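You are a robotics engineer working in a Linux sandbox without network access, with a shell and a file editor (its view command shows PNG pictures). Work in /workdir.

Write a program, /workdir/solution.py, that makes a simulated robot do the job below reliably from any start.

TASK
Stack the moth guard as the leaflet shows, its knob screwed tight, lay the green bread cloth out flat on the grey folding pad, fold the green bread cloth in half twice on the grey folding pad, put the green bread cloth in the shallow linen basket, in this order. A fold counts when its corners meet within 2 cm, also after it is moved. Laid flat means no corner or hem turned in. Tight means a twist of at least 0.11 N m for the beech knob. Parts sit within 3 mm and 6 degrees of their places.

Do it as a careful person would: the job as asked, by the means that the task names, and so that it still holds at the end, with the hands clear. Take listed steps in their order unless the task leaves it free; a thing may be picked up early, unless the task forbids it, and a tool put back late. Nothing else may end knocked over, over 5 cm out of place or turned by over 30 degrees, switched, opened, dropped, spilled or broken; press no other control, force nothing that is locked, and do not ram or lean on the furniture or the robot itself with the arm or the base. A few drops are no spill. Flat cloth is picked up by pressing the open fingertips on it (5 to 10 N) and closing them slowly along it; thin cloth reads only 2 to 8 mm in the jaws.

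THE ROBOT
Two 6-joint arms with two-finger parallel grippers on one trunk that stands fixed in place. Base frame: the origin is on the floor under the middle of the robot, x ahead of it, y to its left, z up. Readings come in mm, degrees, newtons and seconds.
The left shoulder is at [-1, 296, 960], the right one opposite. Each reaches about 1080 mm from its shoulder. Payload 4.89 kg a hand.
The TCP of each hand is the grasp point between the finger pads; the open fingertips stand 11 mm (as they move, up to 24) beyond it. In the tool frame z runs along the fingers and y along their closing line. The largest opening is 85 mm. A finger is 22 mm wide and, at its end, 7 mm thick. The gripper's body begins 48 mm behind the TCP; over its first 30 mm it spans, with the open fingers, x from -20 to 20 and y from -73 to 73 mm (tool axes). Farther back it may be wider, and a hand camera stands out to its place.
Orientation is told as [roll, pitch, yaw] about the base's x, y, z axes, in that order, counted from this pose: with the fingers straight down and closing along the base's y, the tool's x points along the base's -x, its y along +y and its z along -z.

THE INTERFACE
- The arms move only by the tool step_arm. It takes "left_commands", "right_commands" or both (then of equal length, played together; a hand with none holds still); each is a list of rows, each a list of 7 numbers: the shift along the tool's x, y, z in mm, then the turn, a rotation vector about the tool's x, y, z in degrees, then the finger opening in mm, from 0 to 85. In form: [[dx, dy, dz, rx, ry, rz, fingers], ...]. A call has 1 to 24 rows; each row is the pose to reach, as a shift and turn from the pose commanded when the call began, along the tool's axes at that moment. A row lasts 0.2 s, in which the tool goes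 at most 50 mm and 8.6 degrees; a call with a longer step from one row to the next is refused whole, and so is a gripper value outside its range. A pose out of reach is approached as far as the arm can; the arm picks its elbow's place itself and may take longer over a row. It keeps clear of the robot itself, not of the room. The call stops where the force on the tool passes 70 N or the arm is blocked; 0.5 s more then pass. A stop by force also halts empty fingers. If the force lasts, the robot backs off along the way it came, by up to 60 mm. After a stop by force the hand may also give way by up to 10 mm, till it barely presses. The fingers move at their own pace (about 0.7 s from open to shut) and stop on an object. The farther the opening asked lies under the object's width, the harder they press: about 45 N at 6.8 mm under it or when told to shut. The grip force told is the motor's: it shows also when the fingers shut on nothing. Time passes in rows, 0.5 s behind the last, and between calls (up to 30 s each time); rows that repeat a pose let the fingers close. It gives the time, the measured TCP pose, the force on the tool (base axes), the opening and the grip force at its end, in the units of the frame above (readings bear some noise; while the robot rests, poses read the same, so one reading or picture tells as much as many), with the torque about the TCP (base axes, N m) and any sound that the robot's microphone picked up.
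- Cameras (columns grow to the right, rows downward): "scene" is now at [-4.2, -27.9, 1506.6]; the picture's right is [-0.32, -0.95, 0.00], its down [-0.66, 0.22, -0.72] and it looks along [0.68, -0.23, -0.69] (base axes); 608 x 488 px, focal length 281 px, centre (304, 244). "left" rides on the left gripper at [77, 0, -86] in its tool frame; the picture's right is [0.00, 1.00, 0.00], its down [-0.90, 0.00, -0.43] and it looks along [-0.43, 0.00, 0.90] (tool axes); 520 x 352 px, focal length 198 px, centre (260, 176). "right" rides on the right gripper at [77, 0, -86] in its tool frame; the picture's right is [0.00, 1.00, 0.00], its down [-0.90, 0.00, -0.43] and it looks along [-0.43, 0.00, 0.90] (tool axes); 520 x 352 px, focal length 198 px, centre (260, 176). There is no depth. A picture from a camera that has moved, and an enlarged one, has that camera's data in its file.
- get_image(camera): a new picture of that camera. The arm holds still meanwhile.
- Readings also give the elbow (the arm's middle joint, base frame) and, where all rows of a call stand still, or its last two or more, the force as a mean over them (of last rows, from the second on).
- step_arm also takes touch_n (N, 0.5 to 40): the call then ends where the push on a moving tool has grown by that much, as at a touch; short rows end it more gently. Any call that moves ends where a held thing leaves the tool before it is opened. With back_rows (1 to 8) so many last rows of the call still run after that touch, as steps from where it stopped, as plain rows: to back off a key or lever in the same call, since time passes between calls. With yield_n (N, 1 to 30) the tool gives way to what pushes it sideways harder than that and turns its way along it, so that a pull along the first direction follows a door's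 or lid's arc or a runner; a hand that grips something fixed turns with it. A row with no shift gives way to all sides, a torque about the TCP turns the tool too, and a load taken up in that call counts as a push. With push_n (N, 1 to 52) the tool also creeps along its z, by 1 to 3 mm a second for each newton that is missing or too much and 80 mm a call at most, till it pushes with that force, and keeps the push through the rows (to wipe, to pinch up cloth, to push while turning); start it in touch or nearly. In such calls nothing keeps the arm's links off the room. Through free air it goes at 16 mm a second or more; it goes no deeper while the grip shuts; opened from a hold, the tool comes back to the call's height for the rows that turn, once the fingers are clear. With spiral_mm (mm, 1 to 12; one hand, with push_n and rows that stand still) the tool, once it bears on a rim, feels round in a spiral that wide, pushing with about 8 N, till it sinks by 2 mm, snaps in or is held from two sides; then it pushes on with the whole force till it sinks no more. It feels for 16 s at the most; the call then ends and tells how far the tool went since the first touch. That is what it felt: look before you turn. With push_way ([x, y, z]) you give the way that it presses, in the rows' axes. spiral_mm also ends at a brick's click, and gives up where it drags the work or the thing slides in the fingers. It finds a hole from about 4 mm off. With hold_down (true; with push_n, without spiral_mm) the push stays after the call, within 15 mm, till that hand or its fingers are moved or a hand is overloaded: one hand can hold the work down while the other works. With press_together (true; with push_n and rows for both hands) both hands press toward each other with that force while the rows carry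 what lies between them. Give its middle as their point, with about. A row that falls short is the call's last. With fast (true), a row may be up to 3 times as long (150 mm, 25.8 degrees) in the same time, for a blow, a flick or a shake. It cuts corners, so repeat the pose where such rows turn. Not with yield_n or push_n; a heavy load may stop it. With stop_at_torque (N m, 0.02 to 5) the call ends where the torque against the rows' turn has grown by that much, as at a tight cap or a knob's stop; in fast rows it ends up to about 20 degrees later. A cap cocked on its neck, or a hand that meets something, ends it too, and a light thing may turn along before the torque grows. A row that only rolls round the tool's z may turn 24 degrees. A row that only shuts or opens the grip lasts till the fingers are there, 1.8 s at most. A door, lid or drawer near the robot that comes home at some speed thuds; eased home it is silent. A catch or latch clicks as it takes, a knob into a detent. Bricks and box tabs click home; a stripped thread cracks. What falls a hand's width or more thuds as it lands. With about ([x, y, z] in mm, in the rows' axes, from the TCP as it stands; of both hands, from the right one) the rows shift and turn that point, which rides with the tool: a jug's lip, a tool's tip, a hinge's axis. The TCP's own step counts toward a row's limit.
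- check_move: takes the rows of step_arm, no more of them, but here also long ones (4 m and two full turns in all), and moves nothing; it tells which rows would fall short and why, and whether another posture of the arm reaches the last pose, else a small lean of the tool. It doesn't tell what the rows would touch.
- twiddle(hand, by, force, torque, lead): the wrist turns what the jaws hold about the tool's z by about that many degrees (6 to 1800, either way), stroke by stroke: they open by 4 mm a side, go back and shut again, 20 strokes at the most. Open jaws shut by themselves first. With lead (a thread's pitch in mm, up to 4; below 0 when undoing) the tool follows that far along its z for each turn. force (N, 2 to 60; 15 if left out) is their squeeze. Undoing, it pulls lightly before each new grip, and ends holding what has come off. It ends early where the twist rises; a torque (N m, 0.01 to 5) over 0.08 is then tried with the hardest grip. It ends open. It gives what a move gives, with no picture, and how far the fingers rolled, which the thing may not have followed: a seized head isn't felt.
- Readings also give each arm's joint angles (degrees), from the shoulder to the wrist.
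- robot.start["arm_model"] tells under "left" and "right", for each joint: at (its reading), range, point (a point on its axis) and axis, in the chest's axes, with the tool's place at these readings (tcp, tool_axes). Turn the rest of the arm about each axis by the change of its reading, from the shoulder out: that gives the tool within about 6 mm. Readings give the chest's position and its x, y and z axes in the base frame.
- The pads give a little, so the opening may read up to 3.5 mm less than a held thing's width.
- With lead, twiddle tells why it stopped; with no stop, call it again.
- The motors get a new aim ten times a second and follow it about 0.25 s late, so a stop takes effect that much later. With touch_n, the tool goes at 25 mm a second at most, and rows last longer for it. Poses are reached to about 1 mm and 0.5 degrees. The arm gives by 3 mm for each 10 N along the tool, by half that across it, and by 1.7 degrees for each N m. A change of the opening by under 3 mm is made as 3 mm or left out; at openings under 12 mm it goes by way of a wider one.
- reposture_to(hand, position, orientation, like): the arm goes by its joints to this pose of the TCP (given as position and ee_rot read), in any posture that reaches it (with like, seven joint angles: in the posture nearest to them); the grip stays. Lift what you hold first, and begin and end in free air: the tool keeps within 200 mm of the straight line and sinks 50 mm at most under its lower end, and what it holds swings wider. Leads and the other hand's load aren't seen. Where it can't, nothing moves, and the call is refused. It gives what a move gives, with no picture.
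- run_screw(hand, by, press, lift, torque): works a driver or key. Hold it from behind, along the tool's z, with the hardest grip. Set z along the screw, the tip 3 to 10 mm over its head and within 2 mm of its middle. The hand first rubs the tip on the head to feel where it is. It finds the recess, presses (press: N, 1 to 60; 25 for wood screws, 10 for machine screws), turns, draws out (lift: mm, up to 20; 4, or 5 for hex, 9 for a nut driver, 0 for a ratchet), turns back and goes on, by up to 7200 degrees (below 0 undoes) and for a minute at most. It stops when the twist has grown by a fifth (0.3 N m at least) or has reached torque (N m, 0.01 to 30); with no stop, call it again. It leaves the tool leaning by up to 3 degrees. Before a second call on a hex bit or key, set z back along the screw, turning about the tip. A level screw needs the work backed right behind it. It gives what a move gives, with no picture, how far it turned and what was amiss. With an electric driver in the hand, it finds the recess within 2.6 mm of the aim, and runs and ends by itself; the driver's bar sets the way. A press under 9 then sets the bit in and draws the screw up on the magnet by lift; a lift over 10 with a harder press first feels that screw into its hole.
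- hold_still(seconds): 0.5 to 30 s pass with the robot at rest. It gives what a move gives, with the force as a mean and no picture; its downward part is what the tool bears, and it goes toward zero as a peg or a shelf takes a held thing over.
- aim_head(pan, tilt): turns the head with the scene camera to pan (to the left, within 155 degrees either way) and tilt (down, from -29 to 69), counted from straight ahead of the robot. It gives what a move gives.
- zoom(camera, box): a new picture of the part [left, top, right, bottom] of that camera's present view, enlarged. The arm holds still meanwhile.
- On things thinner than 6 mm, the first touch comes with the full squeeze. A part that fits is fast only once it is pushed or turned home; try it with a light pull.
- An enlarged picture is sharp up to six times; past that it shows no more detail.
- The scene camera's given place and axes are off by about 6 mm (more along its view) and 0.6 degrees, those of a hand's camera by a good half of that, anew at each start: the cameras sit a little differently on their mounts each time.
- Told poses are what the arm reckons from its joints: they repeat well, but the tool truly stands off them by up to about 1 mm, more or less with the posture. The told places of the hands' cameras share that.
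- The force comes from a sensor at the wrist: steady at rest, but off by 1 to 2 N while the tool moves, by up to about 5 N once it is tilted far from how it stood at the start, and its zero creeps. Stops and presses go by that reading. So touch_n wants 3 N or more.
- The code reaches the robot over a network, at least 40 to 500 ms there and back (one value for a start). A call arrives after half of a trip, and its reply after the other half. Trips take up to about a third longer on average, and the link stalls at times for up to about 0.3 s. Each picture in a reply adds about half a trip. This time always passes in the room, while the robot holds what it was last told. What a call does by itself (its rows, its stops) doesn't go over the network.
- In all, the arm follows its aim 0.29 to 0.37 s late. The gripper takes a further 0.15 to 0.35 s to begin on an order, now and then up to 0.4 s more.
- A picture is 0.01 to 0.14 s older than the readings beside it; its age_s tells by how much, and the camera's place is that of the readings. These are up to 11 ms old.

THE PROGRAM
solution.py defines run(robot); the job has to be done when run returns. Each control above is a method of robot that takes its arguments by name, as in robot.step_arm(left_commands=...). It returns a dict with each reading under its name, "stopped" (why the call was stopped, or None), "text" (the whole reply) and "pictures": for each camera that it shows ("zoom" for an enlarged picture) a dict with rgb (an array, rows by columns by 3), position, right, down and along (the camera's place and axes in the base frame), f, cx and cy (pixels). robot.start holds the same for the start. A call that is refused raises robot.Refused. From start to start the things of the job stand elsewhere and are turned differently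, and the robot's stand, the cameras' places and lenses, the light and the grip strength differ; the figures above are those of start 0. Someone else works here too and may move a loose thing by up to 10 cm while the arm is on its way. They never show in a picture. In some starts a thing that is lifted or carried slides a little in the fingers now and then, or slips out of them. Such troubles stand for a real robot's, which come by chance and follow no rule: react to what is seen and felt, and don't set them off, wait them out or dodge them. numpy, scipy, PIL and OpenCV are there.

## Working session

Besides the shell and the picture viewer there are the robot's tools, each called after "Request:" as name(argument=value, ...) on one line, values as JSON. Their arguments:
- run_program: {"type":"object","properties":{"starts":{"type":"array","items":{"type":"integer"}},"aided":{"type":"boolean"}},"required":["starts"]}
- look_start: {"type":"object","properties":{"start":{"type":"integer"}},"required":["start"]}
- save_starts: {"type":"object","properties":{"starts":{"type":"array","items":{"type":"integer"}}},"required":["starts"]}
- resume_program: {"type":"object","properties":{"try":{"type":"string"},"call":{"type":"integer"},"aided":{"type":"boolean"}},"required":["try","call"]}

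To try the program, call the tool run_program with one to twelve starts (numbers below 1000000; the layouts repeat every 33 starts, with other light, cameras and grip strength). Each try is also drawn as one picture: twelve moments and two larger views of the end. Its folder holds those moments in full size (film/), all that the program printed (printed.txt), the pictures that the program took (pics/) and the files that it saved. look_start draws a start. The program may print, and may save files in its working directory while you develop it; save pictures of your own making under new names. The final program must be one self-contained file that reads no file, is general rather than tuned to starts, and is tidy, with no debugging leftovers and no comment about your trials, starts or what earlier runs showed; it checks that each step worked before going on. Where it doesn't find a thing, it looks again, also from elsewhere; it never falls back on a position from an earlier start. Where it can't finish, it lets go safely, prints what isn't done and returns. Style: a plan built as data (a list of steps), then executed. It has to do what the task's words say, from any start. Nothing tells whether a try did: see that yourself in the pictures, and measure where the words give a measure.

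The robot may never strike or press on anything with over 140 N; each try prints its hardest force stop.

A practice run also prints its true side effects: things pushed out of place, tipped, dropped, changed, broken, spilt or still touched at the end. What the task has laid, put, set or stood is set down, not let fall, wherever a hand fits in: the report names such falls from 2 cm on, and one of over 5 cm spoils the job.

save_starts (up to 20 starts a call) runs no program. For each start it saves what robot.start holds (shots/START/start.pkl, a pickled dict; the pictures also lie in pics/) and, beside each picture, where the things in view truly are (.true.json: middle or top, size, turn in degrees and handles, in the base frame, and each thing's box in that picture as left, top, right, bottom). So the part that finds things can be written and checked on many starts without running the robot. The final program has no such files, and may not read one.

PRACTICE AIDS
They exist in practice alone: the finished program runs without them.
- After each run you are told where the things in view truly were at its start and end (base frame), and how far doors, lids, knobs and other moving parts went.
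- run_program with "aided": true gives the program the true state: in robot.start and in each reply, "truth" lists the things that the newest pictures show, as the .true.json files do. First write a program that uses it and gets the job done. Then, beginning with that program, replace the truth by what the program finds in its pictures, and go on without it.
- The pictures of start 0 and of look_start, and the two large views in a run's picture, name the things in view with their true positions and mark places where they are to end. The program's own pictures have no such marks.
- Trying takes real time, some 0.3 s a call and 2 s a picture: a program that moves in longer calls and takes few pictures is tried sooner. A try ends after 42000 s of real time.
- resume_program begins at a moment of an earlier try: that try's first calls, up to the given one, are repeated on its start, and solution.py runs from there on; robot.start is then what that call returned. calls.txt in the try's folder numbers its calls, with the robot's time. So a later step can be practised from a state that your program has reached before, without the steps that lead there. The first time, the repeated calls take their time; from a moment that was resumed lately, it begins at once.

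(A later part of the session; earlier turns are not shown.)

```bash
cd /workdir && ls && wc -l src/*.py exp/*.py tools/* && cat src/a_base.py
```

```text
__pycache__
exp
pics
runs
shots
solution.py
src
start0
tools
view
   333 src/a_base.py
   158 src/b_room.py
   190 src/c_see.py
   174 src/d_outline.py
    61 src/dev.py
   355 src/e_guard.py
   361 src/f_cloth.py
   134 src/g_fold.py
    50 src/h_plan.py
    13 exp/_room.py
    12 exp/all.py
    23 exp/c1.py
    59 exp/c2.py
    12 exp/cloth.py
    30 exp/common.py
    36 exp/e1.py
    34 exp/e2.py
    81 exp/e3.py
    80 exp/e4.py
    39 exp/f1.py
    18 exp/f2.py
    32 exp/f3.py
    18 exp/f4.py
    13 exp/f5.py
    62 exp/fc.py
   104 exp/g1.py
    15 exp/g2.py
    35 exp/g3.py
    23 exp/g4.py
    69 exp/log.py
   227 exp/old_f_cloth.py
    46 exp/v1.py
     8 tools/calls.py
    21 tools/corners.py
     2 tools/dev.sh
     2 tools/final.sh
    31 tools/lib.py
     4 tools/logs.sh
     3 tools/mk.sh
    13 tools/mont.py
    11 tools/pinches.py
    21 tools/res.sh
    23 tools/showout.py
     4 tools/sub.py
    22 tools/tops.py
    18 tools/trace.py
  3080 total
import copy
import math
import random
from collections import namedtuple
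from contextlib import suppress
from functools import partial

import cv2
import numpy as np
from scipy import ndimage
from scipy.spatial.transform import Rotation

UP = np.array([0.0, 0.0, 1.0])
FINGERS_DOWN = np.diag([-1.0, 1.0, -1.0])
HANDS = ("left", "right")
SIDES = {"left": 1, "right": -1}
BASKET_HEIGHT = 46.0


class Miss(Exception):
    """An attempt at a step did not work out."""


class Undone(Miss):
    """The result of the step before no longer holds."""


# ---------------------------------------------------------------- geometry

def unit(v):
    v = np.asarray(v, float)
    return v / max(np.linalg.norm(v), 1e-9)


def norm(v):
    return float(np.linalg.norm(v))


def at_height(p, z):
    return np.array([p[0], p[1], z], float)


def heading(deg):
    return np.array([math.cos(math.radians(deg)), math.sin(math.radians(deg)), 0.0])


def bearing(v):
    return math.degrees(math.atan2(v[1], v[0]))


def wrap(deg, period=360.0):
    return (deg + period / 2) % period - period / 2


def turn(axis, deg):
    return Rotation.from_rotvec(unit(axis) * deg, degrees=True).as_matrix()


def turn_vector(matrix):
    return Rotation.from_matrix(matrix).as_rotvec(degrees=True)


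def tool_axes(yaw, lean=0.0, toward=None):
    """Fingers down and turned by yaw, then leaned so that they point toward a bearing."""
    axes = turn(UP, yaw) @ FINGERS_DOWN
    if lean:
        axes = turn(np.cross(heading(yaw if toward is None else toward), UP), lean) @ axes
    return axes


def finger_length(opening):
    """How far the fingertips stand beyond the TCP."""
    return 24 - 13 * (opening / 85) ** 1.9


class Frame:
    """A level frame, turned by a yaw."""

    def __init__(self, centre, yaw):
        self.centre, self.yaw = centre, yaw
        self.x, self.y = heading(yaw), heading(yaw + 90)

    def at(self, x, y, z=0.0):
        return self.centre + x * self.x + y * self.y + z * UP

    def local(self, points):
        return (np.asarray(points)[..., :2] - self.centre[:2]) @ np.array([self.x[:2], self.y[:2]]).T


class Picture:
    """A camera picture with its pinhole model."""

    def __init__(self, data):
        self.rgb = np.ascontiguousarray(data["rgb"])
        self.position = np.array(data["position"], float)
        self.axes = np.array([unit(data[k]) for k in ("right", "down", "along")])
        self.f = float(data["f"])
        self.centre = np.array([data["cx"], data["cy"]], float) - 0.5
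        self.size = np.array(self.rgb.shape[1::-1])
        self.free = np.ones(self.rgb.shape[:2], bool)

    def pixel(self, points):
        local = (np.asarray(points, float) - self.position) @ self.axes.T
        return self.centre + self.f * local[..., :2] / np.maximum(local[..., 2:], 1e-3)

    def box(self, point, radius):
        """The part of the picture that shows a ball."""
        sight = unit(point - self.position)
        marks = self.pixel([point + s * radius * unit(np.cross(sight, a)) for a in self.axes[:2] for s in (1, -1)])
        size = self.size * np.clip((np.ptp(marks, axis=0) / self.size).max(), 1 / 6, 0.98)
        corner = np.clip((marks.min(0) + marks.max(0) - size) / 2, 0, self.size - size)
        return [round(float(v)) for v in (*corner, *(corner + size))]

    def hide_hand(self, p, axes, opening):
        """Marks the pixels that the camera's own gripper covers."""
        half, tip = opening / 2, finger_length(opening)
        blocks = [(12, [(half - 1, tip + 1), (half + 8, tip + 1), (half - 1, tip - 40), (half + 9, tip - 40)]),
                  (19, [(half + 2, tip - 24), (half + 16, tip - 24), (half - 6, tip - 44), (8, -56), (73, -56)]),
                  (20, [(0, -46), (40, -46), (0, -70), (73, -70)])]
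        covered = np.zeros(self.free.shape, np.uint8)
        for depth, outline in blocks:
            for side in (1, -1):
                corners = np.array([(x, side * y, z) for y, z in outline for x in (depth, -depth)])
                cv2.fillConvexPoly(covered, cv2.convexHull(self.pixel(p + corners @ axes.T).astype(np.int32)), 1)
        self.free = covered == 0


# ---------------------------------------------------------------- the arms

class Reach:
    """Inverse kinematics of one arm in the posture that it starts in."""

    def __init__(self, model, chest):
        point, axis = np.array(model["point"], float), np.array(model["axis"], float)
        self.base = point[0] + chest
        self.range = np.array(model["range"], float)
        across = unit(axis[1])
        flat = lambda v: v - across * (v @ across)
        self.upper, self.fore = norm(flat(point[3] - point[1])), norm(flat(point[4] - point[3]))
        self.offset = (point[5] - point[0]) @ across
        self.side = np.sign(self.offset)
        tcp, along = np.array(model["tcp"], float), np.array(model["tool_axes"], float)[2]
        self.hand = (tcp - point[5]) @ along
        self.wrist = abs((tcp - point[5]) @ unit(axis[5]))

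    def solve(self, p, axes):
        """The spare reach in mm and the joint angles, with the places of the wrist."""
        centre = p - self.hand * axes[:, 2]
        d = centre - self.base
        radius = max(norm(d[:2]), abs(self.offset) + 1)
        azimuth = bearing(d) - math.degrees(math.asin(self.offset / radius))
        out, across = heading(azimuth), heading(azimuth + 90)
        w = unit(np.cross(axes[:, 2], across))
        joint = centre - self.wrist * w
        x, z = (joint - self.base) @ out, joint[2] - self.base[2]
        span = math.hypot(x, z)
        cosine = (span ** 2 - self.upper ** 2 - self.fore ** 2) / (2 * self.upper * self.fore)
        elbow = math.acos(np.clip(cosine, -1, 1))
        inner = math.atan2(self.fore * math.sin(elbow), self.upper + self.fore * math.cos(elbow))
        shoulder = 90 - math.degrees(math.atan2(z, x) + inner)
        pitch = shoulder + math.degrees(elbow) + math.degrees(math.atan2(w[2], w @ out))
        roll = 90 - self.side * math.degrees(math.asin(np.clip(axes[:, 2] @ across, -1, 1)))
        spin = self.side * math.degrees(math.atan2(w @ axes[:, 1], -w @ axes[:, 0]))
        angles = np.array([self.side * azimuth, shoulder, 0, math.degrees(elbow), pitch, roll, spin])
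        return self.upper + self.fore - span, angles, centre, joint - self.offset * across

    def margin(self, p, axes):
        """How comfortably a pose is reached; below zero it is not."""
        spare, angles, _, _ = self.solve(np.asarray(p, float), axes)
        room = np.minimum(angles - self.range[:, 0], self.range[:, 1] - angles)[[0, 1, 4, 5, 6]]
        return min(spare - 6, 3 * (room.min() - 4), 3 * (66 - abs(angles[5] - 90)))

    def nearest(self, p, axes, spare=4):
        """The place, drawn toward the shoulder as far as it is out of reach."""
        return p + 1.3 * min(0, self.solve(p, axes)[0] - spare) * unit(at_height(p - self.base, 0))

    def between(self, start, end):
        """Poses on the straight line from one pose to another that turn the wrist within its range."""
        ends = []
        for p, axes in (start, end):
            a = self.solve(p, axes)[1]
            ends.append(np.radians([self.side * a[0], a[4] - a[1] - a[3], self.side * (90 - a[5]), self.side * a[6]]))
        count = math.ceil(np.abs(ends[1] - ends[0]).max() / math.radians(35))
        poses = []
        for t in np.arange(1, count) / max(count, 1):
            azimuth, pitch, roll, spin = ends[0] + t * (ends[1] - ends[0])
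            out = heading(math.degrees(azimuth))
            across = np.cross(UP, out)
            w = math.cos(pitch) * out + math.sin(pitch) * UP
            z = math.sin(roll) * across + math.cos(roll) * np.cross(across, w)
            x = -math.cos(spin) * w - math.sin(spin) * np.cross(z, w)
            p, axes = start[0] + t * (end[0] - start[0]), np.column_stack([x, np.cross(z, x), z])
            poses.append((self.nearest(p, axes, 20), axes))
        return poses + [end]

    def balls(self, p, axes, opening):
        """Balls (centre and radius) that cover the hand, its camera and the wrist."""
        tip, half = finger_length(opening), opening / 2
        hand = [(0, 0, -72, 30), (0, 0, -108, 40), (0, 0, -150, 41), (0, 0, -195, 43), (0, 0, -250, 52),
                (50, 0, -100, 13), (82, 0, -97, 22)]
        for s in (1, -1):
            hand += [(6, s * (half + 3), tip - 6, 6), (-6, s * (half + 3), tip - 6, 6), (0, s * half, tip - 20, 11),
                     (0, s * (half + 8), tip - 40, 14), (0, s * (0.7 * half + 22), -42, 20),
                     (0, s * (0.4 * half + 36), -62, 21)]
        hand = np.array(hand, float)
        _, angles, centre, joint = self.solve(p, axes)
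        across = self.offset * heading(self.side * angles[0] + 90)
        wrist = [(*(joint + t * across), 52) for t in (0, 0.5, 1)] + [(*(joint + across + centre) / 2, 44)]
        return np.vstack([np.column_stack([p + hand[:, :3] @ axes.T, hand[:, 3]]), wrist])


class Body:
    """The robot's controls in terms of poses in the base frame."""

    def __init__(self, robot):
        self.robot = robot
        self.state = dict(robot.start)
        chest = np.array(self.state["chest position"], float)
        self.reach = {h: Reach(self.state["arm_model"][h], chest) for h in HANDS}
        self.aim = {h: self.pose(h) for h in HANDS}
        self.opening = {h: min(85.0, self.width(h)) for h in HANDS}
        self.first = {h: (Picture(robot.start["pictures"][h]), self.pose(h), self.width(h)) for h in HANDS}
        self.camera_offset = {h: np.zeros(3) for h in HANDS}
        self.scene = Picture(robot.start["pictures"]["scene"])

    def pose(self, hand):
        angles = self.state[hand + "_ee_rot"]
        axes = Rotation.from_euler("xyz", angles, degrees=True).as_matrix() @ FINGERS_DOWN
        return np.array(self.state[hand + "_position"], float), axes

    def width(self, hand):
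        return float(self.state[hand + "_grip_width"])

    def force(self, hand):
        return np.array(self.state[hand + "_wrist_force"], float)

    def call(self, name, **arguments):
        try:
            reply = getattr(self.robot, name)(**{key: value for key, value in arguments.items() if value is not None})
        except self.robot.Refused as refusal:
            raise Miss(f"{name} was refused: {refusal}") from None
        self.state.update(reply)
        return reply

    def commands(self, poses):
        """Rows for the robot; poses maps a hand to its rows (position, axes, opening)."""
        commands = {}
        for hand, rows in poses.items():
            p0, axes0 = self.aim[hand]
            commands[hand + "_commands"] = [
                [round(float(v), 3) for v in (*(axes0.T @ (p - p0)), *turn_vector(axes0.T @ axes), opening)]
                for p, axes, opening in rows]
        return commands

    def reaches(self, hand, way):
        """Whether the robot reckons that a hand gets through some waypoints."""
        return f"{hand} hand would fall short" not in self.call("check_move", **self.commands({hand: way}))

    def play(self, poses, **options):
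        """Moves through rows in one call."""
        reply = self.call("step_arm", **self.commands(poses), **options)
        bent = reply["stopped"] or any(k in options for k in ("push_n", "yield_n"))
        for hand, rows in poses.items():
            p, axes, self.opening[hand] = rows[-1]
            here, facing = self.pose(hand)
            astray = norm(here - p) > 3 or norm(turn_vector(facing.T @ axes)) > 2
            self.aim[hand] = (here, facing) if bent or astray else (np.array(p, float), axes)
        if reply["stopped"] and "asked" not in reply["stopped"]:
            raise Miss(reply["stopped"])
        return reply

    def travel(self, ways, pace=42.0, **options):
        """Moves hands together through waypoints (position, axes, opening); None keeps a value."""
        last = {h: (*self.aim[h], self.opening[h]) for h in ways}
        rows = {h: [] for h in ways}
        for leg in range(max(map(len, ways.values()))):
            goal = {h: tuple(old if new is None else new for old, new in zip(last[h], way[min(leg, len(way) - 1)]))
                    for h, way in ways.items()}
            swing = {h: turn_vector(last[h][1].T @ goal[h][1]) for h in ways}
            count = 1
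            for h in ways:
                shift = norm(goal[h][0] - last[h][0])
                spin = 22 if shift < 1e-3 and norm(swing[h][:2]) < 1e-3 else 8
                count = max(count, math.ceil(max(shift / pace, norm(swing[h]) / spin) - 1e-6))
            for h in ways:
                for t in np.arange(1, count + 1) / count:
                    rows[h].append((last[h][0] + t * (goal[h][0] - last[h][0]),
                                    last[h][1] @ Rotation.from_rotvec(t * swing[h], degrees=True).as_matrix(),
                                    goal[h][2]))
            last = goal
        total = len(next(iter(rows.values())))
        chunk = math.ceil(total / math.ceil(total / 24))
        for first in range(0, total, chunk):
            reply = self.play({h: r[first:first + chunk] for h, r in rows.items()}, **options)
            if reply["stopped"]:
                break
            if any(norm(self.pose(h)[0] - r[first:first + chunk][-1][0]) > 20 for h, r in rows.items()):
                raise Miss("a hand did not reach its place")
        return reply

    def route(self, hand, stops):
        """Waypoints through the stops (position, axes, opening) that keep the wrist within its range."""
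        way, last = [], self.aim[hand]
        for p, axes, opening in stops:
            goal = (last[0] if p is None else p, last[1] if axes is None else axes)
            way += [(*pose, opening) for pose in self.reach[hand].between(last, goal)]
            last = goal
        return way

    def go(self, hand, p=None, axes=None, opening=None, **options):
        return self.travel({hand: self.route(hand, [(p, axes, opening)])}, **options)

    def camera(self, hand, pose):
        """Where a hand's camera is, and its axes, with the tool at a pose."""
        picture, (p, axes), _ = self.first[hand]
        change = pose[1] @ axes.T
        return pose[0] + change @ (picture.position - p) + pose[1] @ self.camera_offset[hand], picture.axes @ change.T

    def look(self, camera, point=None, radius=None):
        """A new picture, enlarged round a point if one is given."""
        whole = self.scene
        if camera in HANDS:
            p, axes = self.pose(camera)
            whole = copy.copy(self.first[camera][0])
            whole.position, whole.axes = self.camera(camera, (p, axes))
        if point is None:
            picture = Picture(self.call("get_image", camera=camera)["pictures"][camera])
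        else:
            picture = Picture(self.call("zoom", camera=camera, box=whole.box(point, radius))["pictures"]["zoom"])
        if camera in HANDS:
            picture.position += axes @ self.camera_offset[camera]
            picture.hide_hand(p, axes, self.width(camera))
        return picture
```

```bash
cd /workdir && cat src/f_cloth.py
```

```text
# ---------------------------------------------------------------- the cloth

class Cloth:
    """Handles the cloth. Hands are placed by their tips; a hand's yaw is the way in which the cloth leaves it."""

    TIP = 20.0

    def __init__(self, room):
        self.room, self.body = room, room.body
        self.side = 358.0
        self.splay = {"left": 45, "right": 45}
        self.lean = {"left": 48, "right": 48}
        self.edge = None

    def tip(self, hand):
        p, axes = self.body.aim[hand]
        return p + self.TIP * axes[:, 2]

    def span(self):
        return norm(self.tip("left") - self.tip("right"))

    def holds(self, hand):
        return self.body.opening[hand] == 0 and self.body.width(hand) > 1.0

    def check_hold(self, *hands):
        if not all(map(self.holds, hands)):
            raise Miss("the cloth has slipped from the jaws")

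    def stance(self, hand, tip, yaw, opening=30):
        """The least leaning pose that brings a hand's tip to a place, and how easy it is."""
        radial, options = bearing(tip - self.body.reach[hand].base), []
        for lean in range(0, 73, 4):
            for aside in (0, 20, -20, 40) if lean else (0,):
                axes = tool_axes(yaw, lean, radial + aside)
                pose = tip - self.TIP * axes[:, 2], axes
                options.append((pose, self.room.ease(hand, [pose], opening)))
                if options[-1][1] > 6:
                    return options[-1]
        return max(options, key=lambda option: option[1])

    def carry(self, *stops, **options):
        """Moves through stops that map hands to (tip, yaw)."""
        ways = {hand: [(*self.stance(hand, *stop[hand])[0], None) for stop in stops] for hand in stops[0]}
        return self.body.travel(ways, **options)

    def abreast(self, middle, span, yaw):
        """A stop with both hands side by side, facing a bearing."""
        return {hand: (middle + side * span / 2 * heading(yaw + 90), yaw - side * self.splay[hand])
                for hand, side in SIDES.items()}

    def lip(self, hand, place, opening=0, yaw=None, lean=None):
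        """The row that puts the lower fingertip at a place, with one finger above the other and the camera outward."""
        yaw = self.edge.yaw if yaw is None else yaw
        axes = tool_axes(yaw - 90 * SIDES[hand], self.lean[hand] if lean is None else lean, yaw)
        return place + axes @ [0, SIDES[hand] * opening / 2, -finger_length(opening)], axes, opening

    def feel_edge(self):
        """Finds the table's near edge with both hands, and how far they can lean there."""
        room, body, pad, points = self.room, self.body, self.room.pad, []
        for hand, side in SIDES.items():
            def row(x, z):
                return self.lip(hand, pad.at(x, 140 * side, z), 60, pad.yaw, 42)
            for x in -pad.half - np.array([38, 70, 100]):
                room.hop(hand, *row(x, 12))
                if not body.go(hand, *row(x, -10), touch_n=4, pace=4)["stopped"]:
                    break
            if not body.go(hand, *row(x + 48, -10), touch_n=3, pace=2)["stopped"]:
                raise Miss("the table's edge is not beside the pad")
            points.append(at_height(pad.at(0, 140 * side) + body.pose(hand)[0] - row(0, 0)[0], room.z))
            body.go(hand, body.aim[hand][0] - 15 * pad.x)
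        self.edge = Frame(np.mean(points, 0), bearing(points[0] - points[1]) - 90)
        room.park(*HANDS)
        if abs(self.edge.yaw - pad.yaw) > 2.5:
            raise Miss("the table's edge does not run along the pad")
        for hand, side in SIDES.items():
            for self.lean[hand] in (48, 45, 42, 39, 36, 32):
                way = [self.lip(hand, self.edge.at(x, y * side, z), opening)
                       for y in (0, 90, 190) for x, z, opening in ((-44, 250, 0), (-44, 10, 0), (-38, -26, 70))]
                if body.reaches(hand, room.over(hand, *way[0]) + way):
                    break

    def overview(self):
        """The cloth's outline; it is looked for on the pad first and then to both sides."""
        room = self.room
        for y in (0, -330, 200):
            outline = Outline(room.sweep(room.pad.at(0, y)), room.pad.at(0, y, 2))
            if outline.area > 8000:
                return outline
        raise Miss("the cloth is not in sight")

    def press(self, places, opening, shift=0.0):
        """Sets open fingertips on the cloth; places maps hands to (place, yaw)."""
        room, body, poses = self.room, self.body, {}
        for hand, (place, yaw) in places.items():
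            options = [tool_axes(yaw, lean) for lean in sorted(range(-40, 41, 8), key=abs)]
            options = [(at_height(place, room.z) - axes @ [-11 * np.sign(axes[2, 0].round(3)), 0, finger_length(opening)],
                        axes) for axes in options]
            poses[hand] = max(options, key=lambda o: min(4, room.ease(hand, [o, (o[0] + shift, o[1])], opening)))
        body.travel({h: room.over(h, p + 24 * UP, axes, opening) for h, (p, axes) in poses.items()})
        for hand, (p, axes) in poses.items():
            if not body.go(hand, p - 16 * UP, touch_n=4, pace=4)["stopped"]:
                raise Miss("the fingers have missed the table")

    def glide(self, hands, pivot, goal, angle=0.0):
        """Slides and turns the cloth under the fingertips, so that a point of it comes to a goal; then lifts them."""
        body, shift = self.body, at_height(goal - pivot, 0)
        stages = np.linspace(0, 1, 2 + int(abs(angle) / 7.5))[1:]
        ways = {h: [(pivot + min(1, 1.6 * t) * shift + turn(UP, t * angle) @ (body.aim[h][0] - pivot),
                     turn(UP, t * angle) @ body.aim[h][1], None) for t in stages] for h in hands}
        body.travel(ways, pace=14, push_n=4, push_way=(-UP @ body.aim[hands[-1]][1]).tolist())
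        body.travel({h: [(body.aim[h][0] + 40 * UP, None, None)] for h in hands})

    def release(self, *hands):
        body = self.body
        body.travel({h: [(None, None, 56), (body.aim[h][0] + 70 * UP - 30 * body.aim[h][1][:, 2], None, None)]
                     for h in hands}, pace=20)

    def let_go(self):
        """Puts the cloth down on the pad if a hand may hold it, and takes both hands away."""
        room, body = self.room, self.body
        shut = [h for h in HANDS if body.opening[h] == 0]
        for hand in HANDS:
            if hand not in shut:
                if room.pad.local(self.tip(hand))[0] < 25 - room.pad.half and self.tip(hand)[2] < room.z + 50:
                    body.go(hand, body.aim[hand][0] - 35 * room.pad.x + 8 * UP)
                room.park(hand)
        if shut:
            if max(self.tip(h)[2] for h in shut) > room.z + 25 or min(room.pad.local(self.tip(h))[0] for h in shut) < -200:
                span = min(self.span(), 220) * (len(shut) - 1)
                self.carry({h: (at_height(self.tip(h), room.z + 330), room.pad.yaw - SIDES[h] * self.splay[h]) for h in shut})
                stops = [self.abreast(room.pad.at(x, 0, z), span, room.pad.yaw) for x, z in ((-90, 520), (-50, 300), (-70, 40))]
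                self.carry(*({h: stop[h] for h in shut} for stop in stops), pace=30)
            self.release(*shut)
            room.park(*HANDS)


class Spreader(Cloth):
    """Lays the cloth out flat: it finds corners by letting it hang, and lays it down from two of them."""

    BLUNT = 8.5

    def __init__(self, room):
        super().__init__(room)
        self.relays = 0

    def grab_heap(self, outline):
        """The right hand takes the cloth wherever it is thickest."""
        room, body = self.room, self.body
        depth = ndimage.distance_transform_edt(outline.mask & (self.edge.local(outline.plan.xy)[..., 0] > 0))
        inner = outline.plan.xy[depth > 0.8 * depth.max()]
        grips = [self.stance("right", at_height(random.choice(inner), room.z + 5), random.uniform(-30, 60), 60)
                 for _ in range(8)]
        p, axes = max(grips, key=lambda grip: min(grip[1], 6) - grip[0][1][2, 2])[0]
        room.hop("right", p + 90 * UP, axes, 56)
        body.travel({"right": [(p + z * UP, None, None) for z in range(44, -16, -4)]}, touch_n=3)
        body.go("right", opening=0, push_n=5)
        self.check_hold("right")
        body.go("right", body.reach["right"].nearest(p + 200 * UP, axes))

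    def sight_lowest(self, taker, holder, yaw, level):
        """Looks at the hanging cloth from three sides, level with its lowest point; gives the cloth's points."""
        room, body = self.room, self.body
        aim = at_height(self.tip(holder), level)
        for _ in range(4):
            self.check_hold(holder)
            pictures = []
            for turned in (-28, 28, 0):
                room.hop(taker, aim + 58 * UP - 165 * heading(yaw + turned), tool_axes(yaw + turned, 66), 85, height=0)
                pictures.append(body.look(taker, aim, 125))
            points = hanging_cloth(pictures, self.tip(holder), room.z + 60)
            lowest = points[:, 2].min() if len(points) > 300 else aim[2] + 110
            if lowest > self.tip(holder)[2] - 70:
                break
            if lowest < room.z + 170:
                self.carry({holder: (self.tip(holder) + (room.z + 220 - lowest) * UP, -45 * SIDES[holder])})
                lowest = room.z + 220
            elif -85 < lowest - aim[2] < 20:
                return points
            aim[2] = lowest + 10
        raise Miss("the cloth does not hang from the hand")

    def take_lowest(self, taker, holder, height, length):
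        """One hand lifts the cloth and the other takes its lowest point."""
        room, body = self.room, self.body
        place = room.pad.at(-110, 40, height)
        yaw, level = bearing(place - body.reach[taker].base) - 8 * SIDES[taker], place[2] - length
        self.carry({holder: (place, -45 * SIDES[holder])})
        for bite in (20, 26, 32):
            points = self.sight_lowest(taker, holder, yaw, level)
            level = points[:, 2].min()
            tip = points[points[:, 2] < level + 5].mean(0)
            near = points[(np.abs(points[:, 2] - level - bite) < 5) & (np.linalg.norm(points - tip, axis=1) < 55)]
            goal = near.mean(0) if len(near) else tip + bite * UP
            axes = max((tool_axes(yaw + turned, lean) for turned in (0, 15, -15) for lean in (74, 62)), key=lambda a: min(
                6, room.ease(taker, [(goal - back * a[:, 2] - 40 * UP, a) for back in (4, 110)], 70)))
            below = goal - 4 * axes[:, 2] - 40 * UP
            body.travel({taker: [(below - 100 * axes[:, 2], axes, 70), (below, None, None),
                                 (below + 40 * UP, None, None), (None, None, None), (None, None, 0)]}, pace=30)
            if self.holds(taker):
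                self.splay[taker] = 70
                return
            body.travel({taker: [(None, None, 70), (below, None, None), (below - 100 * axes[:, 2], None, None)]})
        raise Miss("the lowest corner of the cloth eludes the jaws")

    def hand_over(self, holder):
        """Both hands come level and one lets go."""
        room, body = self.room, self.body
        self.carry(self.abreast(room.pad.at(-110, 40 + 50 * SIDES[holder], 560), min(self.span() - 15, 220), room.pad.yaw))
        body.go(holder, opening=85)
        room.park(holder)

    def stretch(self, start, yaw, length):
        """Lifts the cloth by both grips, ready to be laid from a place, and draws it taut between them."""
        middle = start - 0.45 * length * heading(yaw) + (length + 70) * UP
        span = min(self.span() - 25, 380)
        self.carry(self.abreast(middle, span, wrap(yaw, 180)), pace=32)
        self.check_hold(*HANDS)
        self.carry(self.abreast(middle, min(span + 200, 1.45 * self.side), wrap(yaw, 180)), pace=4.5, touch_n=3)
        self.check_hold(*HANDS)

    def lay(self, start, yaw, length, way, slack=0):
        """Lowers the stretched cloth from a place and draws it a way along the pad, so that it trails toward a bearing.
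        Near the table the right hand comes inward by some slack."""
        span, facing, stops = self.span() - 10, wrap(yaw, 180), []
        for x, z in [*(length * np.array([(-0.03, 1.14), (0, 1.05), (0.14, 0.94), (0.4, 0.68), (0.85, 0.14)])), (way, 10)]:
            inward = slack * (z < 100)
            middle = start - x * heading(yaw) + z * UP + inward / 2 * heading(facing + 90)
            stops.append(self.abreast(middle, span - inward, facing))
        self.carry(*stops, pace=30)
        self.check_hold(*HANDS)

    def corner_toward(self, outline, way):
        """The outline's corner that juts out farthest toward a bearing: its tip and the way inward."""
        tip = outline.rim[np.argmax(outline.rim @ heading(way)[:2])]
        for corner in outline.corners:
            if norm(corner.tip - tip) < 25:
                return at_height(corner.tip, self.room.z), bearing(corner.inward)
        near = outline.plan.xy[outline.mask & (np.linalg.norm(outline.plan.xy - tip, axis=-1) < 45)]
        return at_height(tip, self.room.z), bearing(near.mean(0) - tip)

    def pinch(self, hand, tip, inward):
        """Takes a corner: one finger stands beside its hem, and the other pushes the cloth up against it."""
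        body, side = self.body, SIDES[hand]
        for opening, inset, beyond in ((38, 15, 3), (50, 20, 3), (60, 26, -6)):
            place = tip + inset * heading(inward - 45 * side) + (opening / 2 - beyond) * heading(inward + 45 * side)
            self.press({hand: (place, inward - 45 * side)}, opening)
            p, axes = body.aim[hand]
            body.play({hand: [(p, axes, opening), (p, axes, 0)]}, push_n=8, push_way=(-UP @ axes).tolist())
            body.go(hand, p + 12 * UP, pace=4)
            if self.holds(hand):
                self.splay[hand] = 90
                return
            body.go(hand, opening=30)
        raise Miss("a corner of the cloth eludes the jaws")

    def regrip(self):
        """Gets two neighbouring corners into the hands, by way of a triangle laid down from two opposite ones."""
        for _ in range(3):
            for taker, holder in (HANDS[::-1], HANDS):
                self.hand_over(taker)
                self.take_lowest(taker, holder, 660, 400)
            if self.span() > self.side:
                break
        yaw = self.room.pad.yaw + 215
        track = self.room.pad.at(-30, 0) + 232 * heading(yaw), yaw, 0.7 * self.side
        self.stretch(*track)
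        self.lay(*track, 240, slack=80)
        self.release("right")
        outline = self.overview()
        offsets = outline.rim - self.tip("left")[:2]
        apart = np.linalg.norm(offsets, axis=1)
        angles = np.degrees(np.arctan2(offsets[:, 1], offsets[:, 0]))
        self.pinch("right", *self.corner_toward(outline, angles[apart > 0.6 * apart.max()].min() - 35))
        self.splay["left"] = 0

    def spread(self):
        """Once the cloth hangs open, lays it down with its held hem over the table's edge, where that falls open."""
        pad, edge = self.room.pad, self.edge
        track = pad.at(70, -10), edge.yaw, self.side - 20
        for _ in range(5):
            self.stretch(*track)
            tips = [self.tip(h) for h in HANDS]
            if sheet_cover(self.body.look("scene", np.mean(tips, 0) - 200 * UP, 300), *tips) > 0.3:
                self.lay(*track, edge.local(pad.centre)[0] + 144)
                return self.release("right")
            self.regrip()
        raise Miss("the cloth does not hang open")

    def draw_back(self, outline):
        """Draws the part that hangs over the table's edge up onto the pad. The left hand lets go once the right
        one has the cloth under its fingers."""
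        edge, places = self.edge, self.edge.local(outline.plan.xy)
        inner = places[ndimage.distance_transform_edt(outline.mask & (places[..., 0] > 0)) > 42]
        if not len(inner):
            raise Miss("too little of the cloth lies on the table")
        middle = (inner[:, 1].min() + inner[:, 1].max()) / 2
        x, y = inner[np.argmax(inner[:, 0] - 0.7 * np.abs(inner[:, 1] - middle))]
        quad = Quad(outline, edge.yaw)
        askew = wrap(bearing(quad.corners[3] - quad.corners[2]) - 90 - edge.yaw)
        square = abs(askew) < 15 and abs(quad.sides[2] / self.side - 1) < 0.07
        shift = max((quad.sides[2] if square else self.side) - 22 - x, 14) * edge.x - (middle + 10) * edge.y
        self.press({"right": (edge.at(x, y), edge.yaw)}, 70, shift)
        if self.body.opening["left"] == 0:
            touching = self.body.aim["right"][0]
            self.body.go("right", touching - 4 * UP)
            self.release("left")
            self.room.park("left")
            self.body.go("right", touching)
        self.glide(["right"], edge.at(x, y), edge.at(x, y) + shift, -askew * square)

    def smooth(self, tip, outward):
        """Wipes a corner that stands up outward and presses it down."""
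        self.press({"right": (tip - 44 * outward, wrap(bearing(outward), 180))}, 0, 38 * outward)
        p = self.body.pose("right")[0]
        self.body.travel({"right": [(p + x * outward + z * UP, None, None) for x, z in ((0, 3), (38, 3), (38, -3), (38, 24))]},
                         pace=7)

    def bluntness(self, outline):
        """How much of its most blunt corner is missing, if the cloth is spread out; otherwise infinity."""
        quad = Quad(outline, self.edge.yaw)
        spread = (quad.sides.min() > 0.88 * self.side and np.ptp(quad.sides) < 24 and quad.skew < 18
                  and np.abs(quad.tips - quad.corners).max() < 24 and quad.ragged < 20 and quad.hemmed > 0.8)
        return quad.blunt.max() if spread else math.inf

    def flatten(self):
        """Spreads the cloth and smooths its corners until it lies flat."""
        edge = self.edge
        self.room.posts.pop("cloth", None)
        lays = draws = wipes = 0
        while True:
            outline = self.overview()
            overhangs = edge.local(outline.rim)[:, 0].min() < 2
            if self.body.opening["left"] == 0 or overhangs and draws < 2:
                draws += 1
                self.draw_back(outline)
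                continue
            bluntness = math.inf if overhangs else self.bluntness(outline)
            if bluntness < (6, 7, self.BLUNT)[wipes]:
                self.relays = 0
                return
            if bluntness < 20 and wipes < 2:
                wipes += 1
                quad = Quad(outline, edge.yaw)
                for tip in quad.tips[quad.blunt > 6]:
                    self.smooth(tip, unit(tip - quad.middle))
                continue
            if lays == 3:
                raise Miss("the cloth does not come to lie flat")
            if overhangs or outline.area < 0.62 * self.side ** 2 or self.relays == 3:
                self.relays = 0
                self.grab_heap(outline)
                self.take_lowest("left", "right", 520, 200)
                self.regrip()
            else:
                self.relays += 1
                for hand, side in SIDES.items():
                    self.pinch(hand, *self.corner_toward(outline, edge.yaw + 135 * side))
            self.spread()
            lays, draws, wipes = lays + 1, 0, 0
```

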